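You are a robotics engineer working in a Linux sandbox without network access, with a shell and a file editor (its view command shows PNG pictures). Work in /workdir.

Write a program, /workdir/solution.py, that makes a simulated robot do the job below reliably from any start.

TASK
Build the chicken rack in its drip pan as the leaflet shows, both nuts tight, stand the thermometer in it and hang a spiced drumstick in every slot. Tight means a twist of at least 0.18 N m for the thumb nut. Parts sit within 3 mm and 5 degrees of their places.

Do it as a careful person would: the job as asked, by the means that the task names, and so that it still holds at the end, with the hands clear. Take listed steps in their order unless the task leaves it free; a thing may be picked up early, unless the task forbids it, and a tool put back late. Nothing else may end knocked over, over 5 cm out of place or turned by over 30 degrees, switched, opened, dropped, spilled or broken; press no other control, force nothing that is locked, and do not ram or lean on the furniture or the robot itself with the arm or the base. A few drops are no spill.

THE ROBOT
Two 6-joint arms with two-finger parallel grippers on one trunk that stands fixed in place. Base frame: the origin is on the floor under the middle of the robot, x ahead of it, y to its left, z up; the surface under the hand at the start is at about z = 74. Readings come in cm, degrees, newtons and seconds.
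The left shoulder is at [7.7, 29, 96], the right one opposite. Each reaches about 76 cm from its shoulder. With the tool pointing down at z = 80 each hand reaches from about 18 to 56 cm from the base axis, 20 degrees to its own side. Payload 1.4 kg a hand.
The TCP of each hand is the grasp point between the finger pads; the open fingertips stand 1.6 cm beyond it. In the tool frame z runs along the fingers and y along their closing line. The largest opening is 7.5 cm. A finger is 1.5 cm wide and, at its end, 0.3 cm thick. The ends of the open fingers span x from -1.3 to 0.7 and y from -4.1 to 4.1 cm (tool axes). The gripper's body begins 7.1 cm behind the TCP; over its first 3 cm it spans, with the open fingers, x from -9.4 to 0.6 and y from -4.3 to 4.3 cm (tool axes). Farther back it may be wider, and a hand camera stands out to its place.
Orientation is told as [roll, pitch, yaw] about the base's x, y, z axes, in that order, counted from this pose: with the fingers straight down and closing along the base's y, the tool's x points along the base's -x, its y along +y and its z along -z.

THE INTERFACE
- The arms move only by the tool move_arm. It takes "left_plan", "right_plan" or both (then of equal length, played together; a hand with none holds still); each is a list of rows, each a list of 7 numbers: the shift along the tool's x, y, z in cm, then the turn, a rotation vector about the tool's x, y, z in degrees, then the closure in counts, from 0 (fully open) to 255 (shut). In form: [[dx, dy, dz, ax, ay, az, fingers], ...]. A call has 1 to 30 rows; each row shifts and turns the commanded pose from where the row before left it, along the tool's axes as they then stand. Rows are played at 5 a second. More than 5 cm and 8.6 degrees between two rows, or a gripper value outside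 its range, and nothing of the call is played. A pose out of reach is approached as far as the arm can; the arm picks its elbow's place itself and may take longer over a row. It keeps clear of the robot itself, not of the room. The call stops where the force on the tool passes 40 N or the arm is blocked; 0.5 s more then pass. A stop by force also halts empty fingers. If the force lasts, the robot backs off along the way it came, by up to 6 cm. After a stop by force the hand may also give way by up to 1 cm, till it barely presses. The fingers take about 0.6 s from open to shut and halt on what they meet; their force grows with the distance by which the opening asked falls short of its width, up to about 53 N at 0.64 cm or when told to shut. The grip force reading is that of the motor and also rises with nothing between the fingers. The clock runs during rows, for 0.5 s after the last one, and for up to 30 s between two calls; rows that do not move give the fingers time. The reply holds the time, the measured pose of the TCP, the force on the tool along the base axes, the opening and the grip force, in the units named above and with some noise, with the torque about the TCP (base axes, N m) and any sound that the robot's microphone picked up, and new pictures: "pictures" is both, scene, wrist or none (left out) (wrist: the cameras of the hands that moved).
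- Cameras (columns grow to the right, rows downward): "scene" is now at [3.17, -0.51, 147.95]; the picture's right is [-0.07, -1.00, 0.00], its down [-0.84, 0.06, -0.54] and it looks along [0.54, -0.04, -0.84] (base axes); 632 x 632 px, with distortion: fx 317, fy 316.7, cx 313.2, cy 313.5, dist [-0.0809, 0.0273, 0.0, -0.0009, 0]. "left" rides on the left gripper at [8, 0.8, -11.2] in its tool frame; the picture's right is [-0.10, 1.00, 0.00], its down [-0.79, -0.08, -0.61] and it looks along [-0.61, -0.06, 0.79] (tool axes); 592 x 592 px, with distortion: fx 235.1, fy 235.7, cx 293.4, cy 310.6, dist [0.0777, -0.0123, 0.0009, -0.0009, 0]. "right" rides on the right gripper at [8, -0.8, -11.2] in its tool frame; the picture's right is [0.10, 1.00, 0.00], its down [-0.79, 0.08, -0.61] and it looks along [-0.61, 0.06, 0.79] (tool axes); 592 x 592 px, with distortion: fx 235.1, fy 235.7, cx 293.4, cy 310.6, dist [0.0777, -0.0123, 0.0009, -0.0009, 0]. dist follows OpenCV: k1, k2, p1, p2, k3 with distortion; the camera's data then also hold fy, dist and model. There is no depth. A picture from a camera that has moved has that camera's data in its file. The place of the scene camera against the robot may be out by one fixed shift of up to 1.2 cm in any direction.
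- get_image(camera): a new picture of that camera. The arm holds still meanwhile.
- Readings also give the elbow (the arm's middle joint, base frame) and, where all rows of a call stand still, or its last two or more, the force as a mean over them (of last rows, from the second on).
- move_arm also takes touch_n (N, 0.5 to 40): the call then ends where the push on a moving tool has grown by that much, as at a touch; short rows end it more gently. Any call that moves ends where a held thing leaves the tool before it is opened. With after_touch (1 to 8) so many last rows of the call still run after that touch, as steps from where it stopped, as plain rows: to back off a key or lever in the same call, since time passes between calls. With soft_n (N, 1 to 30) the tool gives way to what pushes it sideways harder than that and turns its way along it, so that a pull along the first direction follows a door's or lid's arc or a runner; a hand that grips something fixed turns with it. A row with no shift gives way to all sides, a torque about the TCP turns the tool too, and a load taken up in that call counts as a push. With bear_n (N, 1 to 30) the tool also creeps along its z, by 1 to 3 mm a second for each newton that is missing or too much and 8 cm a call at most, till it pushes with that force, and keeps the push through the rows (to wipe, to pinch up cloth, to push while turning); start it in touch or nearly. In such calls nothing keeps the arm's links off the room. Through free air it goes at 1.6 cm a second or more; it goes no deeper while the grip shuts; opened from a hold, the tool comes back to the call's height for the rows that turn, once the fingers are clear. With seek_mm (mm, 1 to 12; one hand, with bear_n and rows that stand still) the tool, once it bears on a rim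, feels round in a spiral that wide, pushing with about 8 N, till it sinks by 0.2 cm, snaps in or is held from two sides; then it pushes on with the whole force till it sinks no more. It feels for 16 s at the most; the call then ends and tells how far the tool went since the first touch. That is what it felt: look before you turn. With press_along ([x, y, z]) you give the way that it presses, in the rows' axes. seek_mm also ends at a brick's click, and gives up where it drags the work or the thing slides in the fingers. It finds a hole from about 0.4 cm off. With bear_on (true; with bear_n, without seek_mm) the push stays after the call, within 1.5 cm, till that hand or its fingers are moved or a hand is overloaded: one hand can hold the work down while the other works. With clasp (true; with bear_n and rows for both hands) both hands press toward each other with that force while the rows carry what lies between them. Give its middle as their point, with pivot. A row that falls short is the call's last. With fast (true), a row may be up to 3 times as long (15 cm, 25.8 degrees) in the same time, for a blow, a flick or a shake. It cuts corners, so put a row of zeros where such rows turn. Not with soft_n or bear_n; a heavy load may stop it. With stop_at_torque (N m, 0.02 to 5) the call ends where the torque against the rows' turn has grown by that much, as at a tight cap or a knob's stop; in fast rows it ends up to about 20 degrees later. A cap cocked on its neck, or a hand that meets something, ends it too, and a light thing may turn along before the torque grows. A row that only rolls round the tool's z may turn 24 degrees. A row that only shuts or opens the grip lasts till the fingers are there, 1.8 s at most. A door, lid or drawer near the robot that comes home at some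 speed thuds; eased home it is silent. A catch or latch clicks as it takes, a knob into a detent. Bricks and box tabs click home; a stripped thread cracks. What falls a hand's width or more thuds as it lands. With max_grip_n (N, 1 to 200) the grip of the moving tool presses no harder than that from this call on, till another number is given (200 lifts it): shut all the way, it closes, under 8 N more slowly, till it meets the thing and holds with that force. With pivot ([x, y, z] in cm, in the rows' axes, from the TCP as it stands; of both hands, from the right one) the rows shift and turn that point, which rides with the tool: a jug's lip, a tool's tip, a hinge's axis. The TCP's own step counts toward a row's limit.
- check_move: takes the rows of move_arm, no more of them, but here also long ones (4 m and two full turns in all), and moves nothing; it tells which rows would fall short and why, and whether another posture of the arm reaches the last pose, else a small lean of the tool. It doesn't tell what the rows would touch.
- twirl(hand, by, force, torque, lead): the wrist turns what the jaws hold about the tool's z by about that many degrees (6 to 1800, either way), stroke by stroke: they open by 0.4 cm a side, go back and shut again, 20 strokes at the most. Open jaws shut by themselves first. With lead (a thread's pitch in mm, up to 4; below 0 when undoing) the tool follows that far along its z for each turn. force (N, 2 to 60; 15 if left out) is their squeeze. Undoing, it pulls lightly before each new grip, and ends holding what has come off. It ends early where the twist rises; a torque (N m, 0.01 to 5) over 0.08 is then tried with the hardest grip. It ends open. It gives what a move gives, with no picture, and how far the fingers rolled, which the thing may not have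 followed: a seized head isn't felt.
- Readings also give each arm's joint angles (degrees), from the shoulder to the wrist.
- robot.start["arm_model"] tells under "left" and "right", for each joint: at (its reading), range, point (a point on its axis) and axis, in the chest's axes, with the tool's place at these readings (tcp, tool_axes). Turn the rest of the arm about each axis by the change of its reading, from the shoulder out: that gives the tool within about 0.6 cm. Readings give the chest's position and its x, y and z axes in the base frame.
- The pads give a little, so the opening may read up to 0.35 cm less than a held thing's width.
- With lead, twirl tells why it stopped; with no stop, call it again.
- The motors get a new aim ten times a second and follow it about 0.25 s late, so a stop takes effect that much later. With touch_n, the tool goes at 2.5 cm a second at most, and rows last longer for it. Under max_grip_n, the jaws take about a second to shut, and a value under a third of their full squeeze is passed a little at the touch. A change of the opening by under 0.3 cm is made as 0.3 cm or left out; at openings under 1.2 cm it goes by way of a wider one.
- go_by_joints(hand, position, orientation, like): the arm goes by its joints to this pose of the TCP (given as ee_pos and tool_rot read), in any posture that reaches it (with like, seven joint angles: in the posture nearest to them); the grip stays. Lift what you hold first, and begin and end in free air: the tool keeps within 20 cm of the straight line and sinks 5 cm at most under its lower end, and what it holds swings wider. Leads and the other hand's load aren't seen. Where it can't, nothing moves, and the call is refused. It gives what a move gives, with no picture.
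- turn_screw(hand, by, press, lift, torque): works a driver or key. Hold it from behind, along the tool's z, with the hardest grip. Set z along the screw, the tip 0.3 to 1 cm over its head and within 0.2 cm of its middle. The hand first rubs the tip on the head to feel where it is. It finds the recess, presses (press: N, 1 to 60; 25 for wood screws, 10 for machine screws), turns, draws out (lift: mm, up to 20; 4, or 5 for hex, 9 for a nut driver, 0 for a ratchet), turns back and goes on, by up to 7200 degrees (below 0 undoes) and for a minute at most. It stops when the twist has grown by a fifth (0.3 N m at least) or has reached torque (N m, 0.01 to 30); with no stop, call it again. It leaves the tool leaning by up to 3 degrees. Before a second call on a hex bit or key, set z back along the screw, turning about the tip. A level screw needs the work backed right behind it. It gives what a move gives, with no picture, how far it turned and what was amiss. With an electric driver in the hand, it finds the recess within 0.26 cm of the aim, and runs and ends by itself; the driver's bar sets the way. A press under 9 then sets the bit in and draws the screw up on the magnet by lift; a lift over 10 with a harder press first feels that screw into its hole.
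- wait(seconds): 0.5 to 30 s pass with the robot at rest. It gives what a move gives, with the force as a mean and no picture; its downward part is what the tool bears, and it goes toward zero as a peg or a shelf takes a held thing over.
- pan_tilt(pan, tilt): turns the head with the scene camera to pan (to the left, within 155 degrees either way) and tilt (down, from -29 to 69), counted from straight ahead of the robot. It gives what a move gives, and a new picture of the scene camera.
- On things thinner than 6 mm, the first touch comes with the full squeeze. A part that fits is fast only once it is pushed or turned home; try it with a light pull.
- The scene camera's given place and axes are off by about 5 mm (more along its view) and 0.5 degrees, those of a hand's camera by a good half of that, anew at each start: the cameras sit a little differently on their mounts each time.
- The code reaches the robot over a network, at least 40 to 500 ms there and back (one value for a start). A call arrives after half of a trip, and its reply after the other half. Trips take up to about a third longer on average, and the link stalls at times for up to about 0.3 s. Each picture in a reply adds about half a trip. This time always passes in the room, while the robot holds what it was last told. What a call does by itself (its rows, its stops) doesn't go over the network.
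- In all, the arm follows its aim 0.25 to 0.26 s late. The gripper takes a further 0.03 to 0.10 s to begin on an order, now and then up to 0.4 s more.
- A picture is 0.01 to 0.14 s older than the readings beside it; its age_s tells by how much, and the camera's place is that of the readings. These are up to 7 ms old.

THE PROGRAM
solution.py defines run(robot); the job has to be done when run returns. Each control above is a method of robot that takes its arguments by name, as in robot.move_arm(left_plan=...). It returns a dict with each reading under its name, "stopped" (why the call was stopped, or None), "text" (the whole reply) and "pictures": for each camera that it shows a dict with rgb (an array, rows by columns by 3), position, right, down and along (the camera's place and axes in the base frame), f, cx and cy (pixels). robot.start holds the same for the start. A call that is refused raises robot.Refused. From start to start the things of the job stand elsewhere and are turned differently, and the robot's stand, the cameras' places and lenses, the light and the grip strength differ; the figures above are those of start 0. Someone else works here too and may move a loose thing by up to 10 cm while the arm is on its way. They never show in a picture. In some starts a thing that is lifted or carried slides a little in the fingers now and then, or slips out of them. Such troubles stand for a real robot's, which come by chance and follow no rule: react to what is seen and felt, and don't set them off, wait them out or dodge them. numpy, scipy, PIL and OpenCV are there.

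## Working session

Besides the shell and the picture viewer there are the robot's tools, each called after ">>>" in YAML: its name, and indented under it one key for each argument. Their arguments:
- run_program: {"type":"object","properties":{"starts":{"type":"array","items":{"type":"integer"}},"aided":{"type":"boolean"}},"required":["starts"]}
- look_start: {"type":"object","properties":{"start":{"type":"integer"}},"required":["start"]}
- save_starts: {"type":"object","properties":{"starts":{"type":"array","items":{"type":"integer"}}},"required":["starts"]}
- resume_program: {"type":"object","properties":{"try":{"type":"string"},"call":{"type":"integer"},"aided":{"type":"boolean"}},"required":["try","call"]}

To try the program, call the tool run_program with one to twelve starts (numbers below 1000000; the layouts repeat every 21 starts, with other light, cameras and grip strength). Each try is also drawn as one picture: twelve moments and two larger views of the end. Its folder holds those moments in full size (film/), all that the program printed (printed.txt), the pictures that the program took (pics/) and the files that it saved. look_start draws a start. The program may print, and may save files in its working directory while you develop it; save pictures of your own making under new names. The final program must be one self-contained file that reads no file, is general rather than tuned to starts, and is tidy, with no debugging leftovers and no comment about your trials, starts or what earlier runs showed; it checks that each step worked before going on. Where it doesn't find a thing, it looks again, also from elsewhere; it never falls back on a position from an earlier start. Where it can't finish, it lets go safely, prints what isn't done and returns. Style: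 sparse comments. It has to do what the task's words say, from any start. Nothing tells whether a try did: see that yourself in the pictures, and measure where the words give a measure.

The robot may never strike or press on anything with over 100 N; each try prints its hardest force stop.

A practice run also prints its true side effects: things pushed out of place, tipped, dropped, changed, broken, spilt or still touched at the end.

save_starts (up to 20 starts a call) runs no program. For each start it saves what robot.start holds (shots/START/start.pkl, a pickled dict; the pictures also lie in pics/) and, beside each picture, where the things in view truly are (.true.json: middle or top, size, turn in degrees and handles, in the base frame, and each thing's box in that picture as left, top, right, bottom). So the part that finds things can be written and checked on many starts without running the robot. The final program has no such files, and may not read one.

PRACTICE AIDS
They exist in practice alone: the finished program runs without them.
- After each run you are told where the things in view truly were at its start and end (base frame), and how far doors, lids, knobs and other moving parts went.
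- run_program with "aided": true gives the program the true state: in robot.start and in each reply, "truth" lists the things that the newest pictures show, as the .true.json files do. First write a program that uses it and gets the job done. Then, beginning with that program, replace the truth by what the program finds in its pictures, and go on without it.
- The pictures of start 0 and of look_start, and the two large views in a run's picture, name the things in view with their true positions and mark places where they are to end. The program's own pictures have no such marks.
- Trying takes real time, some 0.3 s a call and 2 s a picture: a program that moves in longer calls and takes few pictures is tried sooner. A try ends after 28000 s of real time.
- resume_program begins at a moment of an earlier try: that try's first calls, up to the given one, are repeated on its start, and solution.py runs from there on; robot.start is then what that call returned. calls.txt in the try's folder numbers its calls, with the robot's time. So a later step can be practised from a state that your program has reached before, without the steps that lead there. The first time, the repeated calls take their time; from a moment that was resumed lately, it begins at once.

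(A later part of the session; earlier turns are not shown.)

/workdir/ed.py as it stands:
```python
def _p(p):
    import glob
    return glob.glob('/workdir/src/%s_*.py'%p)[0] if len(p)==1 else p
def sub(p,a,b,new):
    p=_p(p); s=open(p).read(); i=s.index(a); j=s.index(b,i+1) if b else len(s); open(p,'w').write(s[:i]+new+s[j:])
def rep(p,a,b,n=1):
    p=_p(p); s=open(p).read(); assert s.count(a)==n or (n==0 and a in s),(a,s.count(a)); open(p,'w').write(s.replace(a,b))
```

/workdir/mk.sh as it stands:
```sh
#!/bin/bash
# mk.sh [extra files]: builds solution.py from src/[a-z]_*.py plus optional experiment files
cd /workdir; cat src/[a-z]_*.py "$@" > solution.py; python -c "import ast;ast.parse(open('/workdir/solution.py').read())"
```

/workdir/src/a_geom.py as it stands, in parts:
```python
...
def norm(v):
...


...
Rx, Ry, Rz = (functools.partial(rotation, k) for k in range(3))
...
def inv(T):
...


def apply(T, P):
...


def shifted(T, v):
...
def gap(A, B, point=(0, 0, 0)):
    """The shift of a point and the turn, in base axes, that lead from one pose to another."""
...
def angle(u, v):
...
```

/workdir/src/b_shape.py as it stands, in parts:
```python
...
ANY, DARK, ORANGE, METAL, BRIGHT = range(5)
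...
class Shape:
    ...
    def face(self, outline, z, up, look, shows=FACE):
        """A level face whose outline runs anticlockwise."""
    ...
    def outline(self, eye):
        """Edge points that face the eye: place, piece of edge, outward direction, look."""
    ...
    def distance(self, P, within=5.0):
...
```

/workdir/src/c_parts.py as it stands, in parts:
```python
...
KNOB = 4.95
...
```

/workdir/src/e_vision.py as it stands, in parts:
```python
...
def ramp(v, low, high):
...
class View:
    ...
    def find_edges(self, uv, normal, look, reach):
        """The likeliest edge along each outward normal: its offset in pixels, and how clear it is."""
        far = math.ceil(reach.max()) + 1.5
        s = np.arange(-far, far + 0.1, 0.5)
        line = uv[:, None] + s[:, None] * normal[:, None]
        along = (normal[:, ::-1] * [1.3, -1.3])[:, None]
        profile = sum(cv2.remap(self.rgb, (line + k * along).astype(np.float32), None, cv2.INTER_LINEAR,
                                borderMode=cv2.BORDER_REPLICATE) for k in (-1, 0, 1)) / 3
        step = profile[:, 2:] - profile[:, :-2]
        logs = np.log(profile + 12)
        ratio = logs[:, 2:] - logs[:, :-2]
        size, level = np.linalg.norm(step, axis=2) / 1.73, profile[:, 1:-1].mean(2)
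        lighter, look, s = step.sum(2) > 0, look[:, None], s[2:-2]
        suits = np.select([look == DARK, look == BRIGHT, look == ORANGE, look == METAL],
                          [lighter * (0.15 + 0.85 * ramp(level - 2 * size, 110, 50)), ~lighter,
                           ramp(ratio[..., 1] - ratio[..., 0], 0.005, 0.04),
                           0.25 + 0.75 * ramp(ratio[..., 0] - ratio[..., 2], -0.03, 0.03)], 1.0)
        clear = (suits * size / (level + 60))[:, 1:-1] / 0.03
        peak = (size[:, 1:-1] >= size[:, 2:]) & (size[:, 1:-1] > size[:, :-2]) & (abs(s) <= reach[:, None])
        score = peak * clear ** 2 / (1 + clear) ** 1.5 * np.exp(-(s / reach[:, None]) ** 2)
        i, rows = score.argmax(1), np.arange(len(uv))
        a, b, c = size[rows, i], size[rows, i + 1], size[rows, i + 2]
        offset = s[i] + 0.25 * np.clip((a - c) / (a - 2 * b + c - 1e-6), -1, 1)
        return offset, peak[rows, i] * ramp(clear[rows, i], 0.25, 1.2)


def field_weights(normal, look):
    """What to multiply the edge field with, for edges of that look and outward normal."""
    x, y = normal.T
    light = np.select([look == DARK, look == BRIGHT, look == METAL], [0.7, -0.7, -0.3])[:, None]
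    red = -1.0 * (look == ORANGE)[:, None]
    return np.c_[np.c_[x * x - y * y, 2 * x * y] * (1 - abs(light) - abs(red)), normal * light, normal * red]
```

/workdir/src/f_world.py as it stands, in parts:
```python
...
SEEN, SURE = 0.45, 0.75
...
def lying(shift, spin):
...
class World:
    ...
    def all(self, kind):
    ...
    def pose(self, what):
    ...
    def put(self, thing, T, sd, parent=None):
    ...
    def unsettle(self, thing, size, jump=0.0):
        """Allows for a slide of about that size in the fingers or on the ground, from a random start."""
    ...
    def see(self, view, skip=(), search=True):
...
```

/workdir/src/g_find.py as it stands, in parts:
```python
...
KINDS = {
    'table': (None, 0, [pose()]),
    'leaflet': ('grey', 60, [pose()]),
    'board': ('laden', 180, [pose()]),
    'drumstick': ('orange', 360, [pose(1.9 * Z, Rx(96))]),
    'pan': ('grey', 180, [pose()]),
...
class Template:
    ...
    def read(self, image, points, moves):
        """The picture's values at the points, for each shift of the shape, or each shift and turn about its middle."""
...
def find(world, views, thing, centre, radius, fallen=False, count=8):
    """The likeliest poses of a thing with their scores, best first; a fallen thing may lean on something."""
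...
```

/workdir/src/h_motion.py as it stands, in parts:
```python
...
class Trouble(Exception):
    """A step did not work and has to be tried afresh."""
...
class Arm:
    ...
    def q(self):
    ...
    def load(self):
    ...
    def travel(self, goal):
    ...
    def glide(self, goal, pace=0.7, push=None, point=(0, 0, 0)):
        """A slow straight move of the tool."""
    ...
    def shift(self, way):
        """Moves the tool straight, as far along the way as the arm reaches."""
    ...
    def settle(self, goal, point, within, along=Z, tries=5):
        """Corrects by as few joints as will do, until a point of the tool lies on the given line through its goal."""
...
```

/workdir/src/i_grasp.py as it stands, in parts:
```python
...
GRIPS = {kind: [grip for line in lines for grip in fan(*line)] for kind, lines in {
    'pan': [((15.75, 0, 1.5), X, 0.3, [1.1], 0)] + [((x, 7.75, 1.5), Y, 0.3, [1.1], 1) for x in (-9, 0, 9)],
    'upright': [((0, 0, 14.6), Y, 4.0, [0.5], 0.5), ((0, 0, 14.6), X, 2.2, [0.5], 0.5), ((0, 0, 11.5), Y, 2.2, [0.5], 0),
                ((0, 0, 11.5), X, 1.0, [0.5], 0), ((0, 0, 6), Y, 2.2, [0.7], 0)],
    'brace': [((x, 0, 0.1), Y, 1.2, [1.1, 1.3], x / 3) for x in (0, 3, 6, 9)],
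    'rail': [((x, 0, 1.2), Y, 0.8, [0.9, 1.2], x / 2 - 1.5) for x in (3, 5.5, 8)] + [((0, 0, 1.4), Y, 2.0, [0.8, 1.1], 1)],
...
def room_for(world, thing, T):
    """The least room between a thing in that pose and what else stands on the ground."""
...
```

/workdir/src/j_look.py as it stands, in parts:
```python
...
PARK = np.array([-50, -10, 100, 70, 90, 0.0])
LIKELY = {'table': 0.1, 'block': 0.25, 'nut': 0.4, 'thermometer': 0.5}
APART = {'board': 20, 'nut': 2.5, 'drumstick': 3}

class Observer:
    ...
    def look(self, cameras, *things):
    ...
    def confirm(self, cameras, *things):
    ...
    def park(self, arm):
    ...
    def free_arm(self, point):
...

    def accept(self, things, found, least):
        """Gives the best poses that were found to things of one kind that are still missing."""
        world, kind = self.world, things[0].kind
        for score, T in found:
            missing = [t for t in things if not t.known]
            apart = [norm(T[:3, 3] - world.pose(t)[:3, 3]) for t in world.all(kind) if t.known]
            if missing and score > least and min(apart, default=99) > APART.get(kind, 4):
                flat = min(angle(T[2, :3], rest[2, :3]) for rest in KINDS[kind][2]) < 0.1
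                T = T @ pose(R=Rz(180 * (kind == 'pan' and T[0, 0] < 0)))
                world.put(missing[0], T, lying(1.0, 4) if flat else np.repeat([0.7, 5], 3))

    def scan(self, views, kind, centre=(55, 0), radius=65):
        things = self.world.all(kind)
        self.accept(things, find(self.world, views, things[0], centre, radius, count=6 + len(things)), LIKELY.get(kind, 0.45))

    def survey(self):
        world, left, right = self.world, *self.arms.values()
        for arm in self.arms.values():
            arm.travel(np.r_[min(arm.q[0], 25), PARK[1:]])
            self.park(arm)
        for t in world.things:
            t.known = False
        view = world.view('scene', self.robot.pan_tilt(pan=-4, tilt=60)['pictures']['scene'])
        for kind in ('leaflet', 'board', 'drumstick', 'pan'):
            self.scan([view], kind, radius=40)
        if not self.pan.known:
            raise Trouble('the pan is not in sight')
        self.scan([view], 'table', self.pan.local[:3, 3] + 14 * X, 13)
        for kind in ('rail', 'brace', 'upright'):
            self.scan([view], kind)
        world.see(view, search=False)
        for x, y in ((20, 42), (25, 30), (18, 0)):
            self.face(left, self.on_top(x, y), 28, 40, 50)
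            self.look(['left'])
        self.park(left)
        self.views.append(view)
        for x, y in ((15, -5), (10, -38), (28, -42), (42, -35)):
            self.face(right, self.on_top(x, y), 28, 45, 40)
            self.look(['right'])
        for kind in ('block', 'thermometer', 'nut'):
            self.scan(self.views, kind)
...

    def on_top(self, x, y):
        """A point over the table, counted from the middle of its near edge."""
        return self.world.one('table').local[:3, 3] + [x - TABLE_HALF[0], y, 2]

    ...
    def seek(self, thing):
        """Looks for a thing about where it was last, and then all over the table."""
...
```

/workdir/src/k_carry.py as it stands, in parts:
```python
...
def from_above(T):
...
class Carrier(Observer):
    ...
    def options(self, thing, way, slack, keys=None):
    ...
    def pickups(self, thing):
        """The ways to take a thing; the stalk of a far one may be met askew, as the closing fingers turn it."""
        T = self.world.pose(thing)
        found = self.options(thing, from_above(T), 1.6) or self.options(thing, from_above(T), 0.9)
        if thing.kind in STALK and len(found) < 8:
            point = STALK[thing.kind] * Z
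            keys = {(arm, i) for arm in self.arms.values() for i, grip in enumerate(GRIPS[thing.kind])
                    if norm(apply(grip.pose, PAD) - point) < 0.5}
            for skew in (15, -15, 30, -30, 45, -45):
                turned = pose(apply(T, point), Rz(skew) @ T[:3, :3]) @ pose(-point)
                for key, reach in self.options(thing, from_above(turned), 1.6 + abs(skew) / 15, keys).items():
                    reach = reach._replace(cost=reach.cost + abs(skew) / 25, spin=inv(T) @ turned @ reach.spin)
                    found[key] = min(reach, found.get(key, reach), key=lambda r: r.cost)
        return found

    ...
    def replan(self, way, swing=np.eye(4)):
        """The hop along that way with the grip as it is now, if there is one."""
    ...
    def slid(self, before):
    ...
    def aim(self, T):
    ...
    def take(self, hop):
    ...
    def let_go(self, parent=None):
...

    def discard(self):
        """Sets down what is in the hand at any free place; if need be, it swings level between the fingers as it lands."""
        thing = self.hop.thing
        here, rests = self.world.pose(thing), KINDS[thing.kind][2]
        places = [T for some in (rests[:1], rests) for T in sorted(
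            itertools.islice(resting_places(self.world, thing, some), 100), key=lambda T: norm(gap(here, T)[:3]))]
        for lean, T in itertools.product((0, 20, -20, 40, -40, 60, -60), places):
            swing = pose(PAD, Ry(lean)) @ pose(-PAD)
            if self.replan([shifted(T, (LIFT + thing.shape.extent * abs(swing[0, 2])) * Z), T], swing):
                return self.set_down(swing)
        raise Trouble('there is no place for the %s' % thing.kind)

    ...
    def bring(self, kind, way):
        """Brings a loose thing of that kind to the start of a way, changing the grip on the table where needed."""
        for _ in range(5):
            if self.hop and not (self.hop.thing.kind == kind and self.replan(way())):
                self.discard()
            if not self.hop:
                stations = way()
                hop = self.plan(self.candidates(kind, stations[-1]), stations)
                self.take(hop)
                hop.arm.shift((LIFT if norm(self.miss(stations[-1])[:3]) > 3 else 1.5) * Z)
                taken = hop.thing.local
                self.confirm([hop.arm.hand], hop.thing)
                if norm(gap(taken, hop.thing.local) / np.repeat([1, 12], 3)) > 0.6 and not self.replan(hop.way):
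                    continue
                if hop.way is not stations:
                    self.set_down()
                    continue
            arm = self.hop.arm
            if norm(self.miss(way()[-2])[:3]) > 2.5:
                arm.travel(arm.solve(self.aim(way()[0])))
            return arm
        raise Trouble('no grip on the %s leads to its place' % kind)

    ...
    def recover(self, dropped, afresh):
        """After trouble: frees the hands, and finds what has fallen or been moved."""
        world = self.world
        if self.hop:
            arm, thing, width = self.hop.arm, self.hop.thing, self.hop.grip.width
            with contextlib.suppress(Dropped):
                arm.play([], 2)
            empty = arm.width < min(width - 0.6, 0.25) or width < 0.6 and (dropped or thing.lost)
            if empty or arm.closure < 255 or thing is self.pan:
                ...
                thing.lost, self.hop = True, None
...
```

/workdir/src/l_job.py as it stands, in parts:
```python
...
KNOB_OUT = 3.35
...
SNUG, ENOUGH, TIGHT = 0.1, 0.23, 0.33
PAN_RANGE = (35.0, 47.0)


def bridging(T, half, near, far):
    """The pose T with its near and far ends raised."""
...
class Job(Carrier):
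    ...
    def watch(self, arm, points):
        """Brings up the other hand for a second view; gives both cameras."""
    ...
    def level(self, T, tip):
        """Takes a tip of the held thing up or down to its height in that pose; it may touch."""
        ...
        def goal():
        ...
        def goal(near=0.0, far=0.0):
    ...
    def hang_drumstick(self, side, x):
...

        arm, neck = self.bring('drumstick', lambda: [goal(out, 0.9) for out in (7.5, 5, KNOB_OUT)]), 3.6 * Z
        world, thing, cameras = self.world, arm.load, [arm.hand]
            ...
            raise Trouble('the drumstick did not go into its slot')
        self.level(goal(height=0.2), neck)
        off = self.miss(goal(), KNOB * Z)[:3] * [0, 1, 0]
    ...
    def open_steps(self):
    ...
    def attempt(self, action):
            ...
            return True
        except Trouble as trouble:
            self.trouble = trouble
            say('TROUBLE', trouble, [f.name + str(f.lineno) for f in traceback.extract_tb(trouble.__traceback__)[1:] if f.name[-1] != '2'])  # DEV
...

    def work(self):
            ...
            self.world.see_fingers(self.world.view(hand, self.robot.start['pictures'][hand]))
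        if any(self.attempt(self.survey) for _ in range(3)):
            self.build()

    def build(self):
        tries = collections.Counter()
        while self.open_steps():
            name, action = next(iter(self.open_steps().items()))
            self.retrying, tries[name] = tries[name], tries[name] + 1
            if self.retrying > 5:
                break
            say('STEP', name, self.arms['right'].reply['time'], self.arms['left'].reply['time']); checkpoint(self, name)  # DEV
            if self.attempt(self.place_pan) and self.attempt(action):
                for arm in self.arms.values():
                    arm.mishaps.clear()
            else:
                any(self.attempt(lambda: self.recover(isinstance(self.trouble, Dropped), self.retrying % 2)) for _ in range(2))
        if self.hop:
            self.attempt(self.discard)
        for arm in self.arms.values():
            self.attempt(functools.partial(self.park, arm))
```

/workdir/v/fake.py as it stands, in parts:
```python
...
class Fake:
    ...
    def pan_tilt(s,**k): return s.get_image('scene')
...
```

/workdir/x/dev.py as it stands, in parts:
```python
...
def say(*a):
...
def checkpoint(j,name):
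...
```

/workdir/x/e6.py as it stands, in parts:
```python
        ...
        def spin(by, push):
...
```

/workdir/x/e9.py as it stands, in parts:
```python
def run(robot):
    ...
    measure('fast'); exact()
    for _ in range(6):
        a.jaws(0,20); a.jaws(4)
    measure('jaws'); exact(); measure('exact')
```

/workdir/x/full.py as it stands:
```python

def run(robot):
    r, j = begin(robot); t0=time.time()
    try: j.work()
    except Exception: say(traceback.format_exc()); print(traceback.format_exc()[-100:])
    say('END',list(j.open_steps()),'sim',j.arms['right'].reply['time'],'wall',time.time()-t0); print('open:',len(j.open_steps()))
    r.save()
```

```bash
cd /workdir
python - <<'E'
exec(open('ed.py').read())
rep('k','''        found = self.options(thing, from_above(T), 1.6) or self.options(thing, from_above(T), 0.9)
''','''        found = (self.options(thing, from_above(T), 1.6) or self.options(thing, from_above(T), 0.9)
                 or self.options(thing, from_above(shifted(T, 0.8 * (thing.parent is self.pan) * Z)), 1.2))
''')
rep('k','''    def discard(self):
''','''    def draw_near(self):
        """Slides a thing that is only held askew to where it can be taken well."""
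        world, arm, thing = self.world, self.hop.arm, self.hop.thing
        T = world.pose(thing)
        ways = [-8 * Rz(a) @ X for a in sorted(range(-40, 41, 10), key=abs)]
        way = max(ways, key=lambda way: min(1.5, room_for(world, thing, shifted(T, way))))
        with contextlib.suppress(Dropped):
            arm.glide(shifted(arm.tool, way + 0.2 * Z), push=0 * Z)
        self.let_go()
        self.seek(thing)

    def discard(self):
''')
rep('k','''                self.take(hop)
                hop.arm.shift(''','''                self.take(hop)
                if kind == 'drumstick' and angle(hop.take.spin[:3, 2], Z) > 20:
                    self.draw_near()
                    continue
                hop.arm.shift(''')
rep('k','''if norm(gap(taken, hop.thing.local) / np.repeat([1, 12], 3)) > 0.6 and not self.replan(hop.way):''','''if self.slid(taken) and not self.replan(hop.way):''')
rep('k','''            if norm(self.miss(way()[-2])[:3]) > 2.5:
''','''            if norm(self.miss(way()[-2]) / np.repeat([1, 8], 3)) > 2.8:
''')
rep('k','''        for _ in range(5):
            if self.hop and not''','''        for _ in range(6):
            if self.hop and not''')
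sub('l',"        arm, neck = self.bring('drumstick'","        self.level(goal(height=0.2), neck)",'''        neck, unsure = 3.6 * Z, self.retrying
        for _ in range(3):
            arm = self.bring('drumstick', lambda: [goal(out, 0.9) for out in (7.5, 5, KNOB_OUT)])
            world, thing, cameras, taken = self.world, arm.load, [arm.hand], arm.load.local
            self.confirm(cameras, self.pan, thing)
            unsure += norm(gap(taken, thing.local, neck)[:3]) > 0.3
            if not self.slid(taken):
                break
        if unsure:
            cameras = self.watch(arm, apply(world.pose(thing), [KNOB * Z, 0 * Z, -4 * Z]))
            world.unsettle(thing, 0.3)
            self.confirm(cameras[::-1], self.pan, thing)
        for _ in range(2):
            if norm(self.miss(goal(5.8, 0.9), neck) / np.repeat([1, 12], 3)) > 0.8:
                arm.glide(self.aim(goal(5.8, 0.9)))
                self.confirm(cameras, self.pan, thing)
        arm.settle(self.aim(goal(5.8, 0.9)), apply(thing.local, neck), (0.1, 0.3, 0.15, 4, 4, 5))
        arm.glide(self.aim(goal(height=0.9)), 0.5, 0 * Z)
        say('  in', self.miss(goal(), neck), arm.force)  # DEV
        for _ in range(2):
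            miss = self.miss(goal(), KNOB * Z)[:3] * [0, 1, 0]
            if 0.15 < norm(miss) < 0.7:
                arm.glide(self.aim(goal(KNOB_OUT + 0.8, 0.9)), 0.5, 0 * Z)
                arm.glide(self.aim(shifted(goal(height=0.9), -0.7 * miss)), 0.5, 0 * Z)
                say('  in', self.miss(goal(), neck), arm.force)  # DEV
        if (abs(self.miss(goal(), KNOB * Z)[:2]) > (0.6, 0.28 + 0.05 * self.retrying)).any():
            raise Trouble('the drumstick did not go into its slot')
''')
sub('l','    def build(self):',"        if self.hop:\n            self.attempt(self.discard)",'''    def build(self):
        """Works through the steps; one that keeps failing is left out, unless the rack does not stand without it."""
        tries = collections.Counter()
        while True:
            steps = [step for step in self.open_steps().items() if tries[step[0]] < TRIES or step[0].endswith(FRAME)]
            if not steps or tries[steps[0][0]] == TRIES:
                break
            name, action = steps[0]
            self.retrying, tries[name] = tries[name], tries[name] + 1
            say('STEP', name, self.arms['right'].reply['time'], self.arms['left'].reply['time']); checkpoint(self, name)  # DEV
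            if self.attempt(self.place_pan) and self.attempt(action):
                for arm in self.arms.values():
                    arm.mishaps.clear()
            else:
                any(self.attempt(lambda: self.recover(isinstance(self.trouble, Dropped), self.retrying % 2)) for _ in range(2))
''')
rep('l',"PAN_RANGE = (35.0, 47.0)\n","PAN_RANGE = (35.0, 47.0)\nFRAME = ('upright', 'brace', 'rail', 'nut')\nTRIES = 7\n")
rep('l',"        except Trouble as trouble:\n            self.trouble","        except (Trouble, self.robot.Refused, ValueError, IndexError) as trouble:\n            self.trouble")
E
cat src/g_find.py
```

```text
# ---------------------------------------------------------------- finding things

# For each kind: its colour, the turn after which it looks the same, and the ways in which it can lie.
KINDS = {
    'table': (None, 0, [pose()]),
    'leaflet': ('grey', 60, [pose()]),
    'board': ('laden', 180, [pose()]),
    'drumstick': ('orange', 360, [pose(1.9 * Z, Rx(96))]),
    'pan': ('grey', 180, [pose()]),
    'rail': ('grey', 180, [pose()]),
    'brace': ('grey', 180, [pose(0.6 * Z)]),
    'upright': ('grey', 180, [pose()] + [T for a in (1, -1) for T in (pose(1.4 * Z, Ry(91.3 * a)), pose(5.1 * Z, Rx(102 * a)))]),
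    'block': ('pine', 90, [pose()]),
    'thermometer': ('grey', 360, [pose(1.8 * Z, Rx(90)), pose(1.1 * Z, Rx(77)), pose(4.15 * Z, Rx(180))]),
    'nut': ('black', 0, [pose(), pose(1.8 * Z, Rx(180))] + [pose(1.46 * Z, Rz(a) @ Rx(90)) for a in range(0, 360, 45)]),
}
ALIKE = {'grey': ('grey', 'laden', 'orange', 'black'), 'black': ('black', 'grey'), 'orange': ('orange',),
         'laden': ('laden',), 'pine': ('laden', 'orange', 'grey')}


class Template:
    """Points on, just inside and just outside the outline of a shape in one picture."""

    def __init__(self, shape, T, view, C, count):
        self.view, self.to_camera, self.middle = view, inv(C), apply(T, shape.middle)
        eye = apply(inv(T), C[:3, 3])
        E = shape.outline(eye)
        total = np.cumsum(np.linalg.norm(E[:, 3:6], axis=1))
        E = E[np.searchsorted(total, (np.arange(count) + 0.5) / count * total[-1])]
        P = E[:, :3]
        across = unit(np.cross(E[:, 3:6], eye - P))
        across *= np.where((across * E[:, 6:9]).sum(1) < 0, -1, 1)[:, None]
        middles = (P + np.roll(P, count // 3, 0))[::2] / 2
        probes = np.r_[P + 0.6 * across, P - 1.0 * across, P - 0.5 * across, middles]
        on = np.split(shape.hides(eye, 3 * probes - 2 * eye), [count, 2 * count, 3 * count])
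        inner = P - np.select(on[1:3], [0.5, 0.3], 0.16)[:, None] * across
        self.inner, self.outer = apply(T, np.r_[inner[~on[0]], middles[on[3]]]), apply(T, probes[:count][~on[0]])
        seen = ~shape.hides(eye, P)
        self.edges = apply(T, P[seen])
        uv, along, outward = (view.project(apply(inv(C) @ T, P + d)) for d in (0, E[:, 3:6], 0.1 * across))
        normal = unit((along - uv)[:, ::-1] * [1, -1])
        self.weights = field_weights(normal * np.sign((normal * (outward - uv)).sum(1))[:, None], E[:, 9])[seen]

    def trim(self, world, thing):
        """Drops the points that are out of sight; gives the share that is left."""
        P = np.r_[self.inner, self.outer, self.edges]
        seen = self.view.inside(apply(self.to_camera, P))
        seen &= ~world.hidden(self.view.camera, inv(self.to_camera)[:3, 3], np.maximum(P, [-999, -999, TABLE + 0.7]), thing)
        a, b, c = np.split(seen, [len(self.inner), len(P) - len(self.edges)])
        self.inner, self.outer, self.edges, self.weights = self.inner[a], self.outer[b], self.edges[c], self.weights[c]
        return min(a.mean(), b.mean(), c.mean())

    def read(self, image, points, moves):
        """The picture's values at the points, for each shift of the shape, or each shift and turn about its middle."""
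        if moves.shape[1] > 3:
            points = (points - self.middle) @ rolled(*moves[:, 3:].T).transpose(0, 2, 1) + self.middle
        return self.view.at(image, self.view.project(apply(self.to_camera, points + moves[:, None, :3]).astype(np.float32)))

    def contrast(self, image, moves):
        return self.read(image, self.inner, moves).mean(1) - self.read(image, self.outer, moves).mean(1)

    def sharpness(self, blur, moves):
        return (self.read(self.view.edge_field(blur), self.edges, moves) * self.weights).sum(2).mean(1)


def ground(world, P):
    """The height of the table, a board or the pan's floor under each point."""
    height = np.full(len(P), TABLE)
    for t in world.all('board') + world.all('pan'):
        if t.known:
            over = t.shape.distance(apply(inv(world.pose(t)), P) * [1, 1, 0] + 0.15 * Z) < 0
            height[over] = TABLE + (BOARD if t.kind == 'board' else FLOOR)
    return height


def on_table(world, P, inset=0.0):
    table = world.one('table')
    return (abs(apply(inv(table.local), P))[:, :2] < np.array(TABLE_HALF) - inset).all(1) | (not table.known)


def spots(world, centre, radius, step):
    line = np.arange(-radius, radius + 0.1, step)
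    P = np.stack(np.meshgrid(line, line, [0]), -1).reshape(-1, 3)
    P = P[np.linalg.norm(P, axis=1) <= radius] + [*centre[:2], TABLE]
    return P[on_table(world, P)]


class Finder:
    """Searches one picture for a thing that lies on the table."""

    def __init__(self, world, view, thing):
        self.world, self.view, self.thing = world.then(view), view, thing
        self.camera = self.world.camera(view.camera)[0]
        self.colour, self.period, self.rests = KINDS[thing.kind]
        self.step, self.turn = 1.0 if thing.shape.extent > 17 else 0.6, min(20, 90 / thing.shape.extent)
        self.image = self.unexplained() if self.colour else None

    def unexplained(self):
        """The map of the thing's colour, toned down where the robot or another thing accounts for it."""
        world, view = self.world, self.view
        mask = np.zeros(view.rgb.shape[:2], np.uint8)
        bodies = [(t.shape.solids[self.colour == 'black' and t.kind == 'pan':], world.pose(t)) for t in world.things
                  if t.known and t is not self.thing and (t.kind == 'leaflet' or KINDS[t.kind][0] in ALIKE[self.colour])]
        bodies += [(gripper_shape(round(world.width[h], 1)).solids, world.pose(h)) for h in HANDS]
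        for solids, T in bodies + [(STAND.solids, pose())]:
            for *_, corners in solids:
                t = np.linspace(0, 1, 9 if np.ptp(corners) > 20 else 1)[:, None, None, None]
                P = apply(inv(self.camera) @ T, (corners + t * (corners[:8, None] - corners)).reshape(-1, 3))
                P = P[P[:, 2] > 0.5 * abs(P[:, :2]).max(1)]
                if len(P):
                    hull = cv2.convexHull(view.project(P).round().astype(np.int32))
                    cv2.fillConvexPoly(mask, hull, 1)
                    cv2.polylines(mask, [hull], True, 1, 2)
        return np.where(mask, 0.2 * view.colour(self.colour), view.colour(self.colour))

    def guesses(self, grid, fallen, by_edges):
        """Rough poses with their scores."""
        grid, found = grid[self.view.inside(apply(inv(self.camera), grid), -20)], []
        for rest in self.rests[:None if fallen else 1] if len(grid) else ():
            for yaw in np.arange(-self.period / 2, self.period / 2 + 0.1, self.turn):
                T = pose(grid.mean(0), Rz(yaw)) @ rest
                template = Template(self.thing.shape, T, self.view, self.camera, 48)
                moves = grid - grid.mean(0)
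                if by_edges:
                    scores = template.sharpness(2.5, moves)
                else:
                    moves = moves[template.read(self.image, template.inner[-2:], moves).max(1) > 0.15]
                    moves = moves[template.read(self.image, template.inner[::7], moves).mean(1) > 0.3]
                    scores = template.contrast(self.image, moves) + template.sharpness(2.5, moves)
                for _ in range(12 if len(moves) else 0):
                    best = scores.argmax()
                    found.append((scores[best], shifted(T, moves[best])))
                    scores[np.linalg.norm(moves - moves[best], axis=1) < 2] = -1
        return found


def distinct(found, count):
    picked = []
    for score, T in sorted(found, key=lambda f: -f[0]):
        if score > 0 and len(picked) < count and all(norm(gap(T, U) * np.repeat([1, 0.05], 3)) > 2 for _, U in picked):
            picked.append((score, T))
    return picked


def refine(finders, T, spread, rng):
    """The pose near T that fits all the pictures best, with its score."""
    thing, judges = finders[0].thing, []
    for f in finders:
        template = Template(thing.shape, T, f.view, f.camera, 110)
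        pixels = f.view.f[0] / norm(f.camera[:3, 3] - T[:3, 3])
        weight = template.trim(f.world, thing) ** 2 * min(1, pixels * thing.shape.extent / 20)
        judges += [(f, template, weight, pixels)] * bool(weight > 0.03)
    best, scores, n = np.zeros((1, 6)), np.zeros(1), 7 * np.count_nonzero(spread) ** 2
    for scale in (0.8, 0.5, 0.25, 0.1) if judges else ():
        moves, scores = np.r_[best, rng.choice(best, n) + rng.normal(size=(n, 6)) * spread * scale], 0
        for f, template, weight, pixels in judges:
            sharpness = template.sharpness(2.5 if scale * pixels > 2 else 1.2, moves)
            scores += weight * (1.4 * sharpness + 0.6 * (sharpness if f.image is None else template.contrast(f.image, moves)))
        best = moves[np.argsort(-scores)[:1 + n // 64]]
    middle = apply(T, thing.shape.middle)
    return (scores.max() / (sum(judge[2] for judge in judges) + 0.2),
            pose(middle + best[0, :3], rolled(*best[0, 3:])) @ pose(-middle) @ T)


def find(world, views, thing, centre, radius, fallen=False, count=8):
    """The likeliest poses of a thing with their scores, best first; a fallen thing may lean on something."""
    finders = [Finder(world, view, thing) for view in views]
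    first, found = finders[0], []
    grid = spots(world, centre, radius, first.step)
    modes = [True] if first.image is None else [False, True] if fallen and radius < 16 else [False]
    guesses = [g for f in finders for by_edges in modes for g in distinct(f.guesses(grid, fallen, by_edges), count)]
    for _, T in distinct(guesses, 3 * count):
        T = shifted(T, (ground(world, T[None, :3, 3])[0] - TABLE) * Z * bool(MASS.get(thing.kind)))
        score, T = refine(finders, T, np.r_[first.step, first.step, 0, 0, 0, 0.7 * min(first.turn, first.period)], world.rng)
        found.append((score, T))
        for size in (2, 1, 0.5) if fallen else ():
            score, T = refine(finders, T, size * np.repeat([0.8, 6 + first.turn / 3], 3), world.rng)
            sunk = TABLE - (apply(T, thing.shape.balls[:, :3])[:, 2] - thing.shape.balls[:, 3]).min()
            found.append((score - 0.07 - 0.15 * max(sunk - 0.3, 0), T))
    return distinct(found, 3 * count)
```

```bash
cd /workdir; python - <<'E'
exec(open('ed.py').read())
rep('g','''        E = shape.outline(eye)
        total''','''        E = max(shape.outline(eye), shape.outline(eye + 2 * X)[:1], key=len)
        total''')
sub('j','    def accept(self','    def on_top(','''    def accept(self, things, found, least):
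        """Gives the best poses that were found to things of one kind that are still missing."""
        world, kind, balls = self.world, things[0].kind, things[0].shape.balls

        def apart(other, T):
            M = inv(world.pose(other)) @ T
            return norm(M[:3, 3]) > APART.get(kind, 4) and (other.shape.distance(apply(M, balls[:, :3])) > balls[:, 3] - 0.8).all()

        for score, T in found:
            thing = next((t for t in things if not t.known), None)
            if thing and score > least and all(apart(t, T) for t in world.all(kind) if t.known):
                flat = min(angle(T[2, :3], rest[2, :3]) for rest in KINDS[kind][2]) < 0.1
                if kind in ('pan', 'block'):
                    T = max((T @ pose(R=Rz(a)) for a in range(0, 360, KINDS[kind][1])), key=lambda U: U[:, 0] @ thing.local[:, 0])
                world.put(thing, T, lying(1.0, 4) if flat else np.repeat([0.7, 5], 3))

    def scan(self, views, kinds, centre=(55, 0), radius=65):
        for things in map(self.world.all, kinds):
            if not all(t.known for t in things):
                missing = next(t for t in things if not t.known)
                self.accept(things, find(self.world, views, missing, centre, radius, count=6 + len(things)), LIKELY.get(missing.kind, 0.45))

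    def tour(self, arm, points):
        """Looks at these points of the table from close by, and forgets what does not show there."""
        shares = collections.defaultdict(list)
        for point in points:
            self.face(arm, self.on_top(*point), 28, 45, 45)
            for thing, share in self.look([arm.hand]).items():
                shares[thing].append(share)
        for thing in shares:
            thing.known = thing.kind not in GRIPS or max(shares[thing]) > 0.25

    def survey(self):
        world, left, right = self.world, *self.arms.values()
        for arm in self.arms.values():
            arm.travel(np.r_[min(arm.q[0], 25), PARK[1:]])
            self.park(arm)
        for t in world.things:
            t.known = False
        view = world.view('scene', self.robot.pan_tilt(pan=-4, tilt=60)['pictures']['scene'])
        self.scan([view], LARGE[:4], radius=40)
        if not self.pan.known:
            raise Trouble('the pan is not in sight')
        self.scan([view], ['table'], self.pan.local[:3, 3] + 14 * X, 13)
        self.scan([view], LARGE[4:])
        world.see(view, search=False)
        self.tour(left, ((20, 42), (25, 30), (18, 0)))
        self.park(left)
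        self.views.append(view)
        self.scan(self.views, LARGE)
        self.tour(right, ((15, -5), (10, -38), (28, -42), (42, -35)))
        self.scan(self.views, LARGE + SMALL)
        world.see(self.views[-1], search=False)

''')
rep('j',"APART = {","LARGE = ('leaflet', 'board', 'drumstick', 'pan', 'rail', 'brace', 'upright')\nSMALL = ('block', 'thermometer', 'nut')\nAPART = {")
rep('l','''        if any(self.attempt(self.survey) for _ in range(3)):
            self.build()
''','''        if any(self.attempt(self.survey) for _ in range(3)):
            for thing in self.world.things:
                if thing.kind in GRIPS and not thing.known:
                    self.attempt(functools.partial(self.seek, thing))
            self.build()
''')
E
sed -n '/^class Thing/,/^class World/p' src/f_world.py; grep -n "^SEEN\|^SURE\|^SEEN, " src/f_world.py; sed -n '/    def see(self/,$p' src/f_world.py; sed -n '/    def unsettle/,/    def follow/p' src/f_world.py;  sed -n '1,30p' src/b_shape.py
```

```text
class Thing:
    def __init__(self, kind, slot):
        self.kind, self.shape, self.slot = kind, SHAPES[kind], slot
        self.local = np.eye(4)
        self.parent = None
        self.known = self.lost = self.done = False


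class Match:
    """The edge points of one thing in one picture."""

    def __init__(self, thing, shape, points, relative, J):
        self.thing, self.shape, self.points, self.relative, self.J = thing, shape, points, relative, J
        self.share = self.firm = 0.0

    def linearise(self, view, x):
        M = self.relative @ twist(x)
        P = apply(M, self.points[:, :3])
        self.uv, D = view.slope(P)
        D = D @ M[:3, :3]
        piece = np.einsum('nij,nj->ni', D, self.points[:, 3:6])
        normal = unit(piece[:, ::-1] * [1, -1])
        outward = np.einsum('nij,nj->ni', D, self.points[:, 6:9])
        self.normal = normal * np.where((normal * outward).sum(1) < 0, -1, 1)[:, None]
        self.length = np.minimum(np.linalg.norm(piece, axis=1) / 4, 1)
        self.flow = np.concatenate([D, np.radians(np.cross(self.points[:, None, :3], D))], 2)
        self.A = np.einsum('ni,nij->nj', self.normal, self.flow)
        self.noise = np.hypot(0.6, self.shape.rough * view.f[0] / P[:, 2])

    def spread(self, cov):
        return np.sqrt(np.maximum(np.einsum('ni,ij,nj->n', self.A, cov, self.A), 0))

    def measure(self, view, reach):
        """Normal equations for the pose; a common outward bias of the edges is left free."""
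        reach = np.maximum(reach, 2.5 * self.noise)
        offset, clear = view.find_edges(self.uv, self.normal, self.points[:, 9], reach)
        scale = np.maximum(self.noise, reach / 3)
        weight = self.length * clear / (1 + (offset / scale / 1.5) ** 2) ** 2 / (1.3 * scale) ** 2
        self.good = (abs(offset) < 1.8 * self.noise) & (clear > 0.2)
        ways = self.length[:, None] * (self.normal @ circle(16)[:8, :2].T) ** 2
        self.share = self.length @ self.good / self.length.sum()
        self.firm = min(self.share, 0.1 + ((self.good @ ways + 0.7) / (ways.sum(0) + 0.7)).min())
        A = np.c_[self.A, 0.7 * self.noise]
        H, g = A.T @ (weight[:, None] * A), A.T @ (weight * offset)
        k = H[:6, 6] / (H[6, 6] + 1)
        return H[:6, :6] - np.outer(k, H[6, :6]), g[:6] - k * g[6]


class World:
15:SEEN, SURE = 0.45, 0.75
    def see(self, view, skip=(), search=True):
        matches = self.matches(view, skip)
        if matches:
            self.fit(view, matches, 0.4, search)
        return matches

    def fit(self, view, matches, enough, search=True):
        J = np.vstack([m.J for m in matches])
        jitter = []
        for m in matches:
            P = m.points[:, :3]
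            shift = 0.3 * m.shape.rough + 0.15 * norm(apply(m.relative, P.mean(0))) / view.f[0]
            A = adjoint(pose(P.mean(0))) * np.repeat([shift, math.degrees(shift / (norm(P.std(0)) + 0.5))], 3)
            jitter.append(A @ A.T)
        S = J @ self.P @ J.T + block_diag(*jitter)
        blocks = [slice(6 * k, 6 * k + 6) for k in range(len(matches))]
        x, eye = np.zeros(len(S)), np.eye(len(S))

        def solve(x, reach, use):
            H, g = np.zeros_like(S), np.zeros(len(S))
            for m, i in zip(matches, blocks):
                m.linearise(view, x[i])
                own, pull = m.measure(view, np.full(len(m.points), reach))
                if use(m):
                    H[i, i], g[i] = own, pull + own @ x[i]
            cov = np.linalg.solve(eye + S @ H, S)
            return cov @ g, cov, H

        # First the errors that shift the whole picture, then those of single things.
        x = self.search(view, matches, blocks, x, S) if search else x
        own = {m: self.P[m.thing.slot, m.thing.slot] if m.thing else S for m in matches}
        steady = [m for m in matches if not search or np.mean(m.spread(own[m])) < 3] or matches
        for reach in (6, 4, 3):
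            x, cov, _ = solve(x, reach, lambda m: m in steady and (reach > 3 or m.share > 0.25))
        for m, i in zip(matches, blocks):
            if m not in steady:
                x = self.search(view, [m], [i], x, cov)
        for reach in (4, 3, 2.2):
            x, _, _ = solve(x, reach, lambda m: True)
        for reach in (2, 1.8):
            x, _, H = solve(x, reach, lambda m: m.firm > enough)
        if sum(m.length.sum() * (m.share - enough) for m in matches) > 0:
            G = self.P @ J.T
            self.correct(G @ np.linalg.solve(S, x), G @ np.linalg.solve(eye + H @ S, H) @ G.T)
        else:
            for m in matches:
                m.firm = min(m.firm, enough)

    def search(self, view, matches, blocks, start, cov):
        """A random search, narrowing round by round, for the likely errors that lay the edges on the picture's."""
        values, vectors = np.linalg.eigh((cov + cov.T) / 2)
        root = vectors * np.sqrt(np.maximum(values, 0))
        for m, i in zip(matches, blocks):
            m.linearise(view, start[i])
        flow = np.vstack([m.flow @ root[i] for m, i in zip(matches, blocks)])
        pick = self.rng.permutation(len(flow))[:350]
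        uv, normal, length, look = (np.concatenate(v)[pick] for v in zip(
            *[(m.uv, m.normal, m.length, m.points[:, 9]) for m in matches]))
        _, sizes, ways = np.linalg.svd(np.einsum('ni,nij->nj', normal, flow[pick]), full_matrices=False)
        sizes = sizes[:8] / math.sqrt(len(pick))
        sizes = sizes[sizes > 0.6]
        if not len(sizes):
            return start
        ways = ways[:len(sizes)]
        flow = (flow[pick] @ ways.T).reshape(-1, len(sizes))
        weights = (field_weights(normal, look) * (length / length.sum())[:, None]).astype(np.float32).ravel()
        best = np.zeros((1, len(sizes)))
        for blur, step in ((5, 99), (5, 6), (2.5, 4), (2.5, 2), (1.2, 1.5), (1.2, 0.7)):
            blur = min(blur, 5 if sizes[0] > 5 else 2.5 if sizes[0] > 2 else 1.2)
            steps = self.rng.normal(size=(400, len(sizes))) * np.minimum(1.2, step / sizes / math.sqrt(len(sizes)))
            tries = np.r_[best, best[self.rng.integers(len(best), size=400)] + steps]
            seen = view.at(view.edge_field(blur), uv + (tries @ flow.T).reshape(len(tries), -1, 2))
            score = seen.reshape(len(tries), -1) @ weights - 0.004 * (tries ** 2).sum(1)
            best = tries[np.argsort(-score)[:12]]
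        return start + root @ ways.T @ best[0]

    def unsettle(self, thing, size, jump=0.0):
        """Allows for a slide of about that size in the fingers or on the ground, from a random start."""
        T, sd = pose(self.pose(thing)[:3, 3]), lying(1, min(40 / thing.shape.extent, 12)) * [1, 1, 0, 0, 0, 1]
        if thing.parent in HANDS:
            T, sd = self.pose(thing.parent) @ pose(PAD), np.array([1, 0.15, 1, 2, 12, 2])
            sd[3:] *= 2.5 if thing.kind in ROUND else 1
        elif thing.parent:
            sd = np.array([1, 1, 1, 4, 4, 4])
        own = inv(self.pose(thing)) @ T
        thing.local = thing.local @ twist(twist_of(own @ twist(self.rng.normal(size=6) * sd * jump) @ inv(own)))
        self.loosen(thing, sd * size, T[:3, :3], T[:3, 3])

    def overlap(self, thing):
        """How deep the edges of a thing lie in other things."""
        P = apply(self.pose(thing), thing.shape.edges[:, :3])
        others = [t for t in self.things if t.known and thing not in (t, t.parent)]
        return -min(t.shape.distance(apply(inv(self.pose(t)), P), np.zeros(len(P))).min(initial=0) for t in others)

    def match(self, views, things, skip=(), search=True):
        """Fits what is in sight to the pictures; gives, for each whole and each of the things, the edges found and sought."""
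        sums = collections.defaultdict(lambda: np.zeros(2))
        for view in views:
            for m in self.then(view).see(view, skip, search):
                sums[whole(m.thing, things)] += math.sqrt(m.length.sum()) * np.array([m.firm, 1])
        return sums

    def follow(self, views, things, tries=(0.1, 0.1, 0.2, 0.2, 0.3, 0.3, 0.5, 0.5, 0.8, 0.8)):

# ---------------------------------------------------------------- shapes

ANY, DARK, ORANGE, METAL, BRIGHT = range(5)
RIM, FACE = range(2)


class Shape:
    """Edges that show in a picture, convex solids that hide them or can be hit, and balls that can hit."""

    def __init__(self, step=0.4, rough=0.015):
        self.step = step
        self.rough = rough
        self.edges = np.zeros((0, 14))
        self.smooth = np.zeros((0, 6))
        self.solids = []
        self.balls = np.zeros((0, 4))
        self.extent, self.low, self.high = 0.0, np.zeros(3), np.zeros(3)

    @property
    def middle(self):
        return (self.low + self.high) / 2

    def solid(self, points):
        points = np.asarray(points, float)
        planes = np.unique(ConvexHull(points).equations.round(5), axis=0)
        middle = (points.min(0) + points.max(0)) / 2
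        self.solids.append((planes, middle, np.linalg.norm(points - middle, axis=1).max(), points))
        self.extent = max(self.extent, np.linalg.norm(points, axis=1).max())
        self.low, self.high = np.minimum(self.low, points.min(0)), np.maximum(self.high, points.max(0))
```

```bash
cd /workdir; python - <<'E'
exec(open('ed.py').read())
rep('j','''            thing.known = thing.kind not in GRIPS or max(shares[thing]) > 0.25
''','''            if thing.kind in GRIPS and self.free_arm(thing.local[:3, 3]) is arm:
                thing.known = max(shares[thing]) > 0.25
''')
rep('f',"np.array([m.firm, 1])","np.array([m.firm, FAINT.get(m.thing.kind, 1)])")
rep('f',"SEEN, SURE = 0.45, 0.75\n","SEEN, SURE = 0.45, 0.75\nFAINT = {'block': 0.6}\n")
rep('e',"                           ramp(ratio[..., 1] - ratio[..., 0], 0.005, 0.04),\n","                           np.maximum(ramp(paler, 0.005, 0.04), 0.4 * ~lighter * ramp(paler, -0.035, -0.015)),\n")
rep('e',"        lighter, look, s = step.sum(2) > 0, look[:, None], s[2:-2]\n","        lighter, paler, look, s = step.sum(2) > 0, ratio[..., 1] - ratio[..., 0], look[:, None], s[2:-2]\n")
rep('e',"""    light = np.select([look == DARK, look == BRIGHT, look == METAL], [0.7, -0.7, -0.3])[:, None]
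    red = -1.0 * (look == ORANGE)[:, None]""","""    light = np.select([look == DARK, look == BRIGHT, look == METAL], [0.7, -0.7, -0.3])[:, None]
    red = -0.65 * (look == ORANGE)[:, None]""")
E
./mk.sh x/dev.py x/full.py;  v/py v/t30.py 033_start9:856,874,893,895,584,702,587,708,858,878 033_start6:751,754 033_start25:886,901,903,962 | cut -c1-150
```

```text
856 see r inn 0.10 bl8 d | dr 0.36 moved 0.00/0.0 [-0.14 -0.14  0.07]
     now | dr 0.95 moved 0.07/0.4 0.2s
874 see r inn 0.18 bl9 d | dr 0.53 moved 0.17/0.1 [-0.23  0.03  0.07]
     now | dr 0.97 moved 0.13/0.1 0.1s
893 see r inn 0.10 pa8 bl5 d | dr 0.26 moved 0.00/0.0 [-0.22 -0.15  0.07]
     now | dr 0.67 moved 0.04/0.1 0.7s
895 see r inn 0.13 pa6 d | dr 0.30 moved 0.00/0.0 [3.94 3.02 0.07]
     now | dr 0.54 moved 0.23/4.8 0.6s
584 see r inn 0.10 th6 d98 | bl 0.52 moved 0.70/12.1
     now | bl 0.79 moved 0.30/0.8 0.3s
702 see r inn 0.12  d9 | bl 0.60 moved 0.84/16.3
     now | bl 0.77 moved 0.00/0.0 0.1s
587 see r inn 0.02 th8 d9 | bl 0.27 moved 0.01/0.0
     now | bl 0.79 moved 0.44/2.0 0.4s
708 see r inn 0.07  d9 | bl 0.52 moved 0.13/0.1
     now | bl 0.77 moved 0.13/0.2 0.1s
858 see r inn 0.16 bl9 d | dr 0.21 moved 0.00/0.0 [3.85 2.5  0.07]
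     now | dr 0.46 moved 0.35/5.4 0.6s
878 see r inn 0.11 bl9 d | dr 0.49 moved 0.47/2.1 [1.28 2.42 2.31]
     now | dr 0.15 moved 0.00/0.0 0.5s
751 see l inn 0.05 pa9 d9999 | dr 0.94 moved 2.27/24.0 [-0.03 -0.06  0.13]
     now | dr 0.94 moved 2.27/24.1 0.4s
754 see l inn 0.05 bl8 d3 | pa 0.88 moved 0.01/0.0 | dr 0.77 moved 3.01/30.8 [ 0.2  -0.22 -0.23]
     now | pa 0.89 moved 0.01/0.0 | dr 0.75 moved 2.96/32.5 0.9s
886 see l inn 0.15 pa8 d0 | dr 0.06 moved 0.00/0.0
     now | dr 0.24 moved 0.00/0.0 0.8s
901 see l inn 0.03 pa7 d | dr 0.34 moved 0.00/0.0
     now | dr 0.38 moved 0.00/0.0 0.7s
903 see l inn 0.06 pa8 d0 | dr 0.48 moved 1.69/3.6
     now | dr 0.53 moved 1.71/2.2 0.9s
962 see l inn 0.07 pa9 d0 | dr 0.75 moved 0.60/12.1 [0.2  0.02 0.69]
     now | dr 0.80 moved 0.02/0.7 0.3s
```

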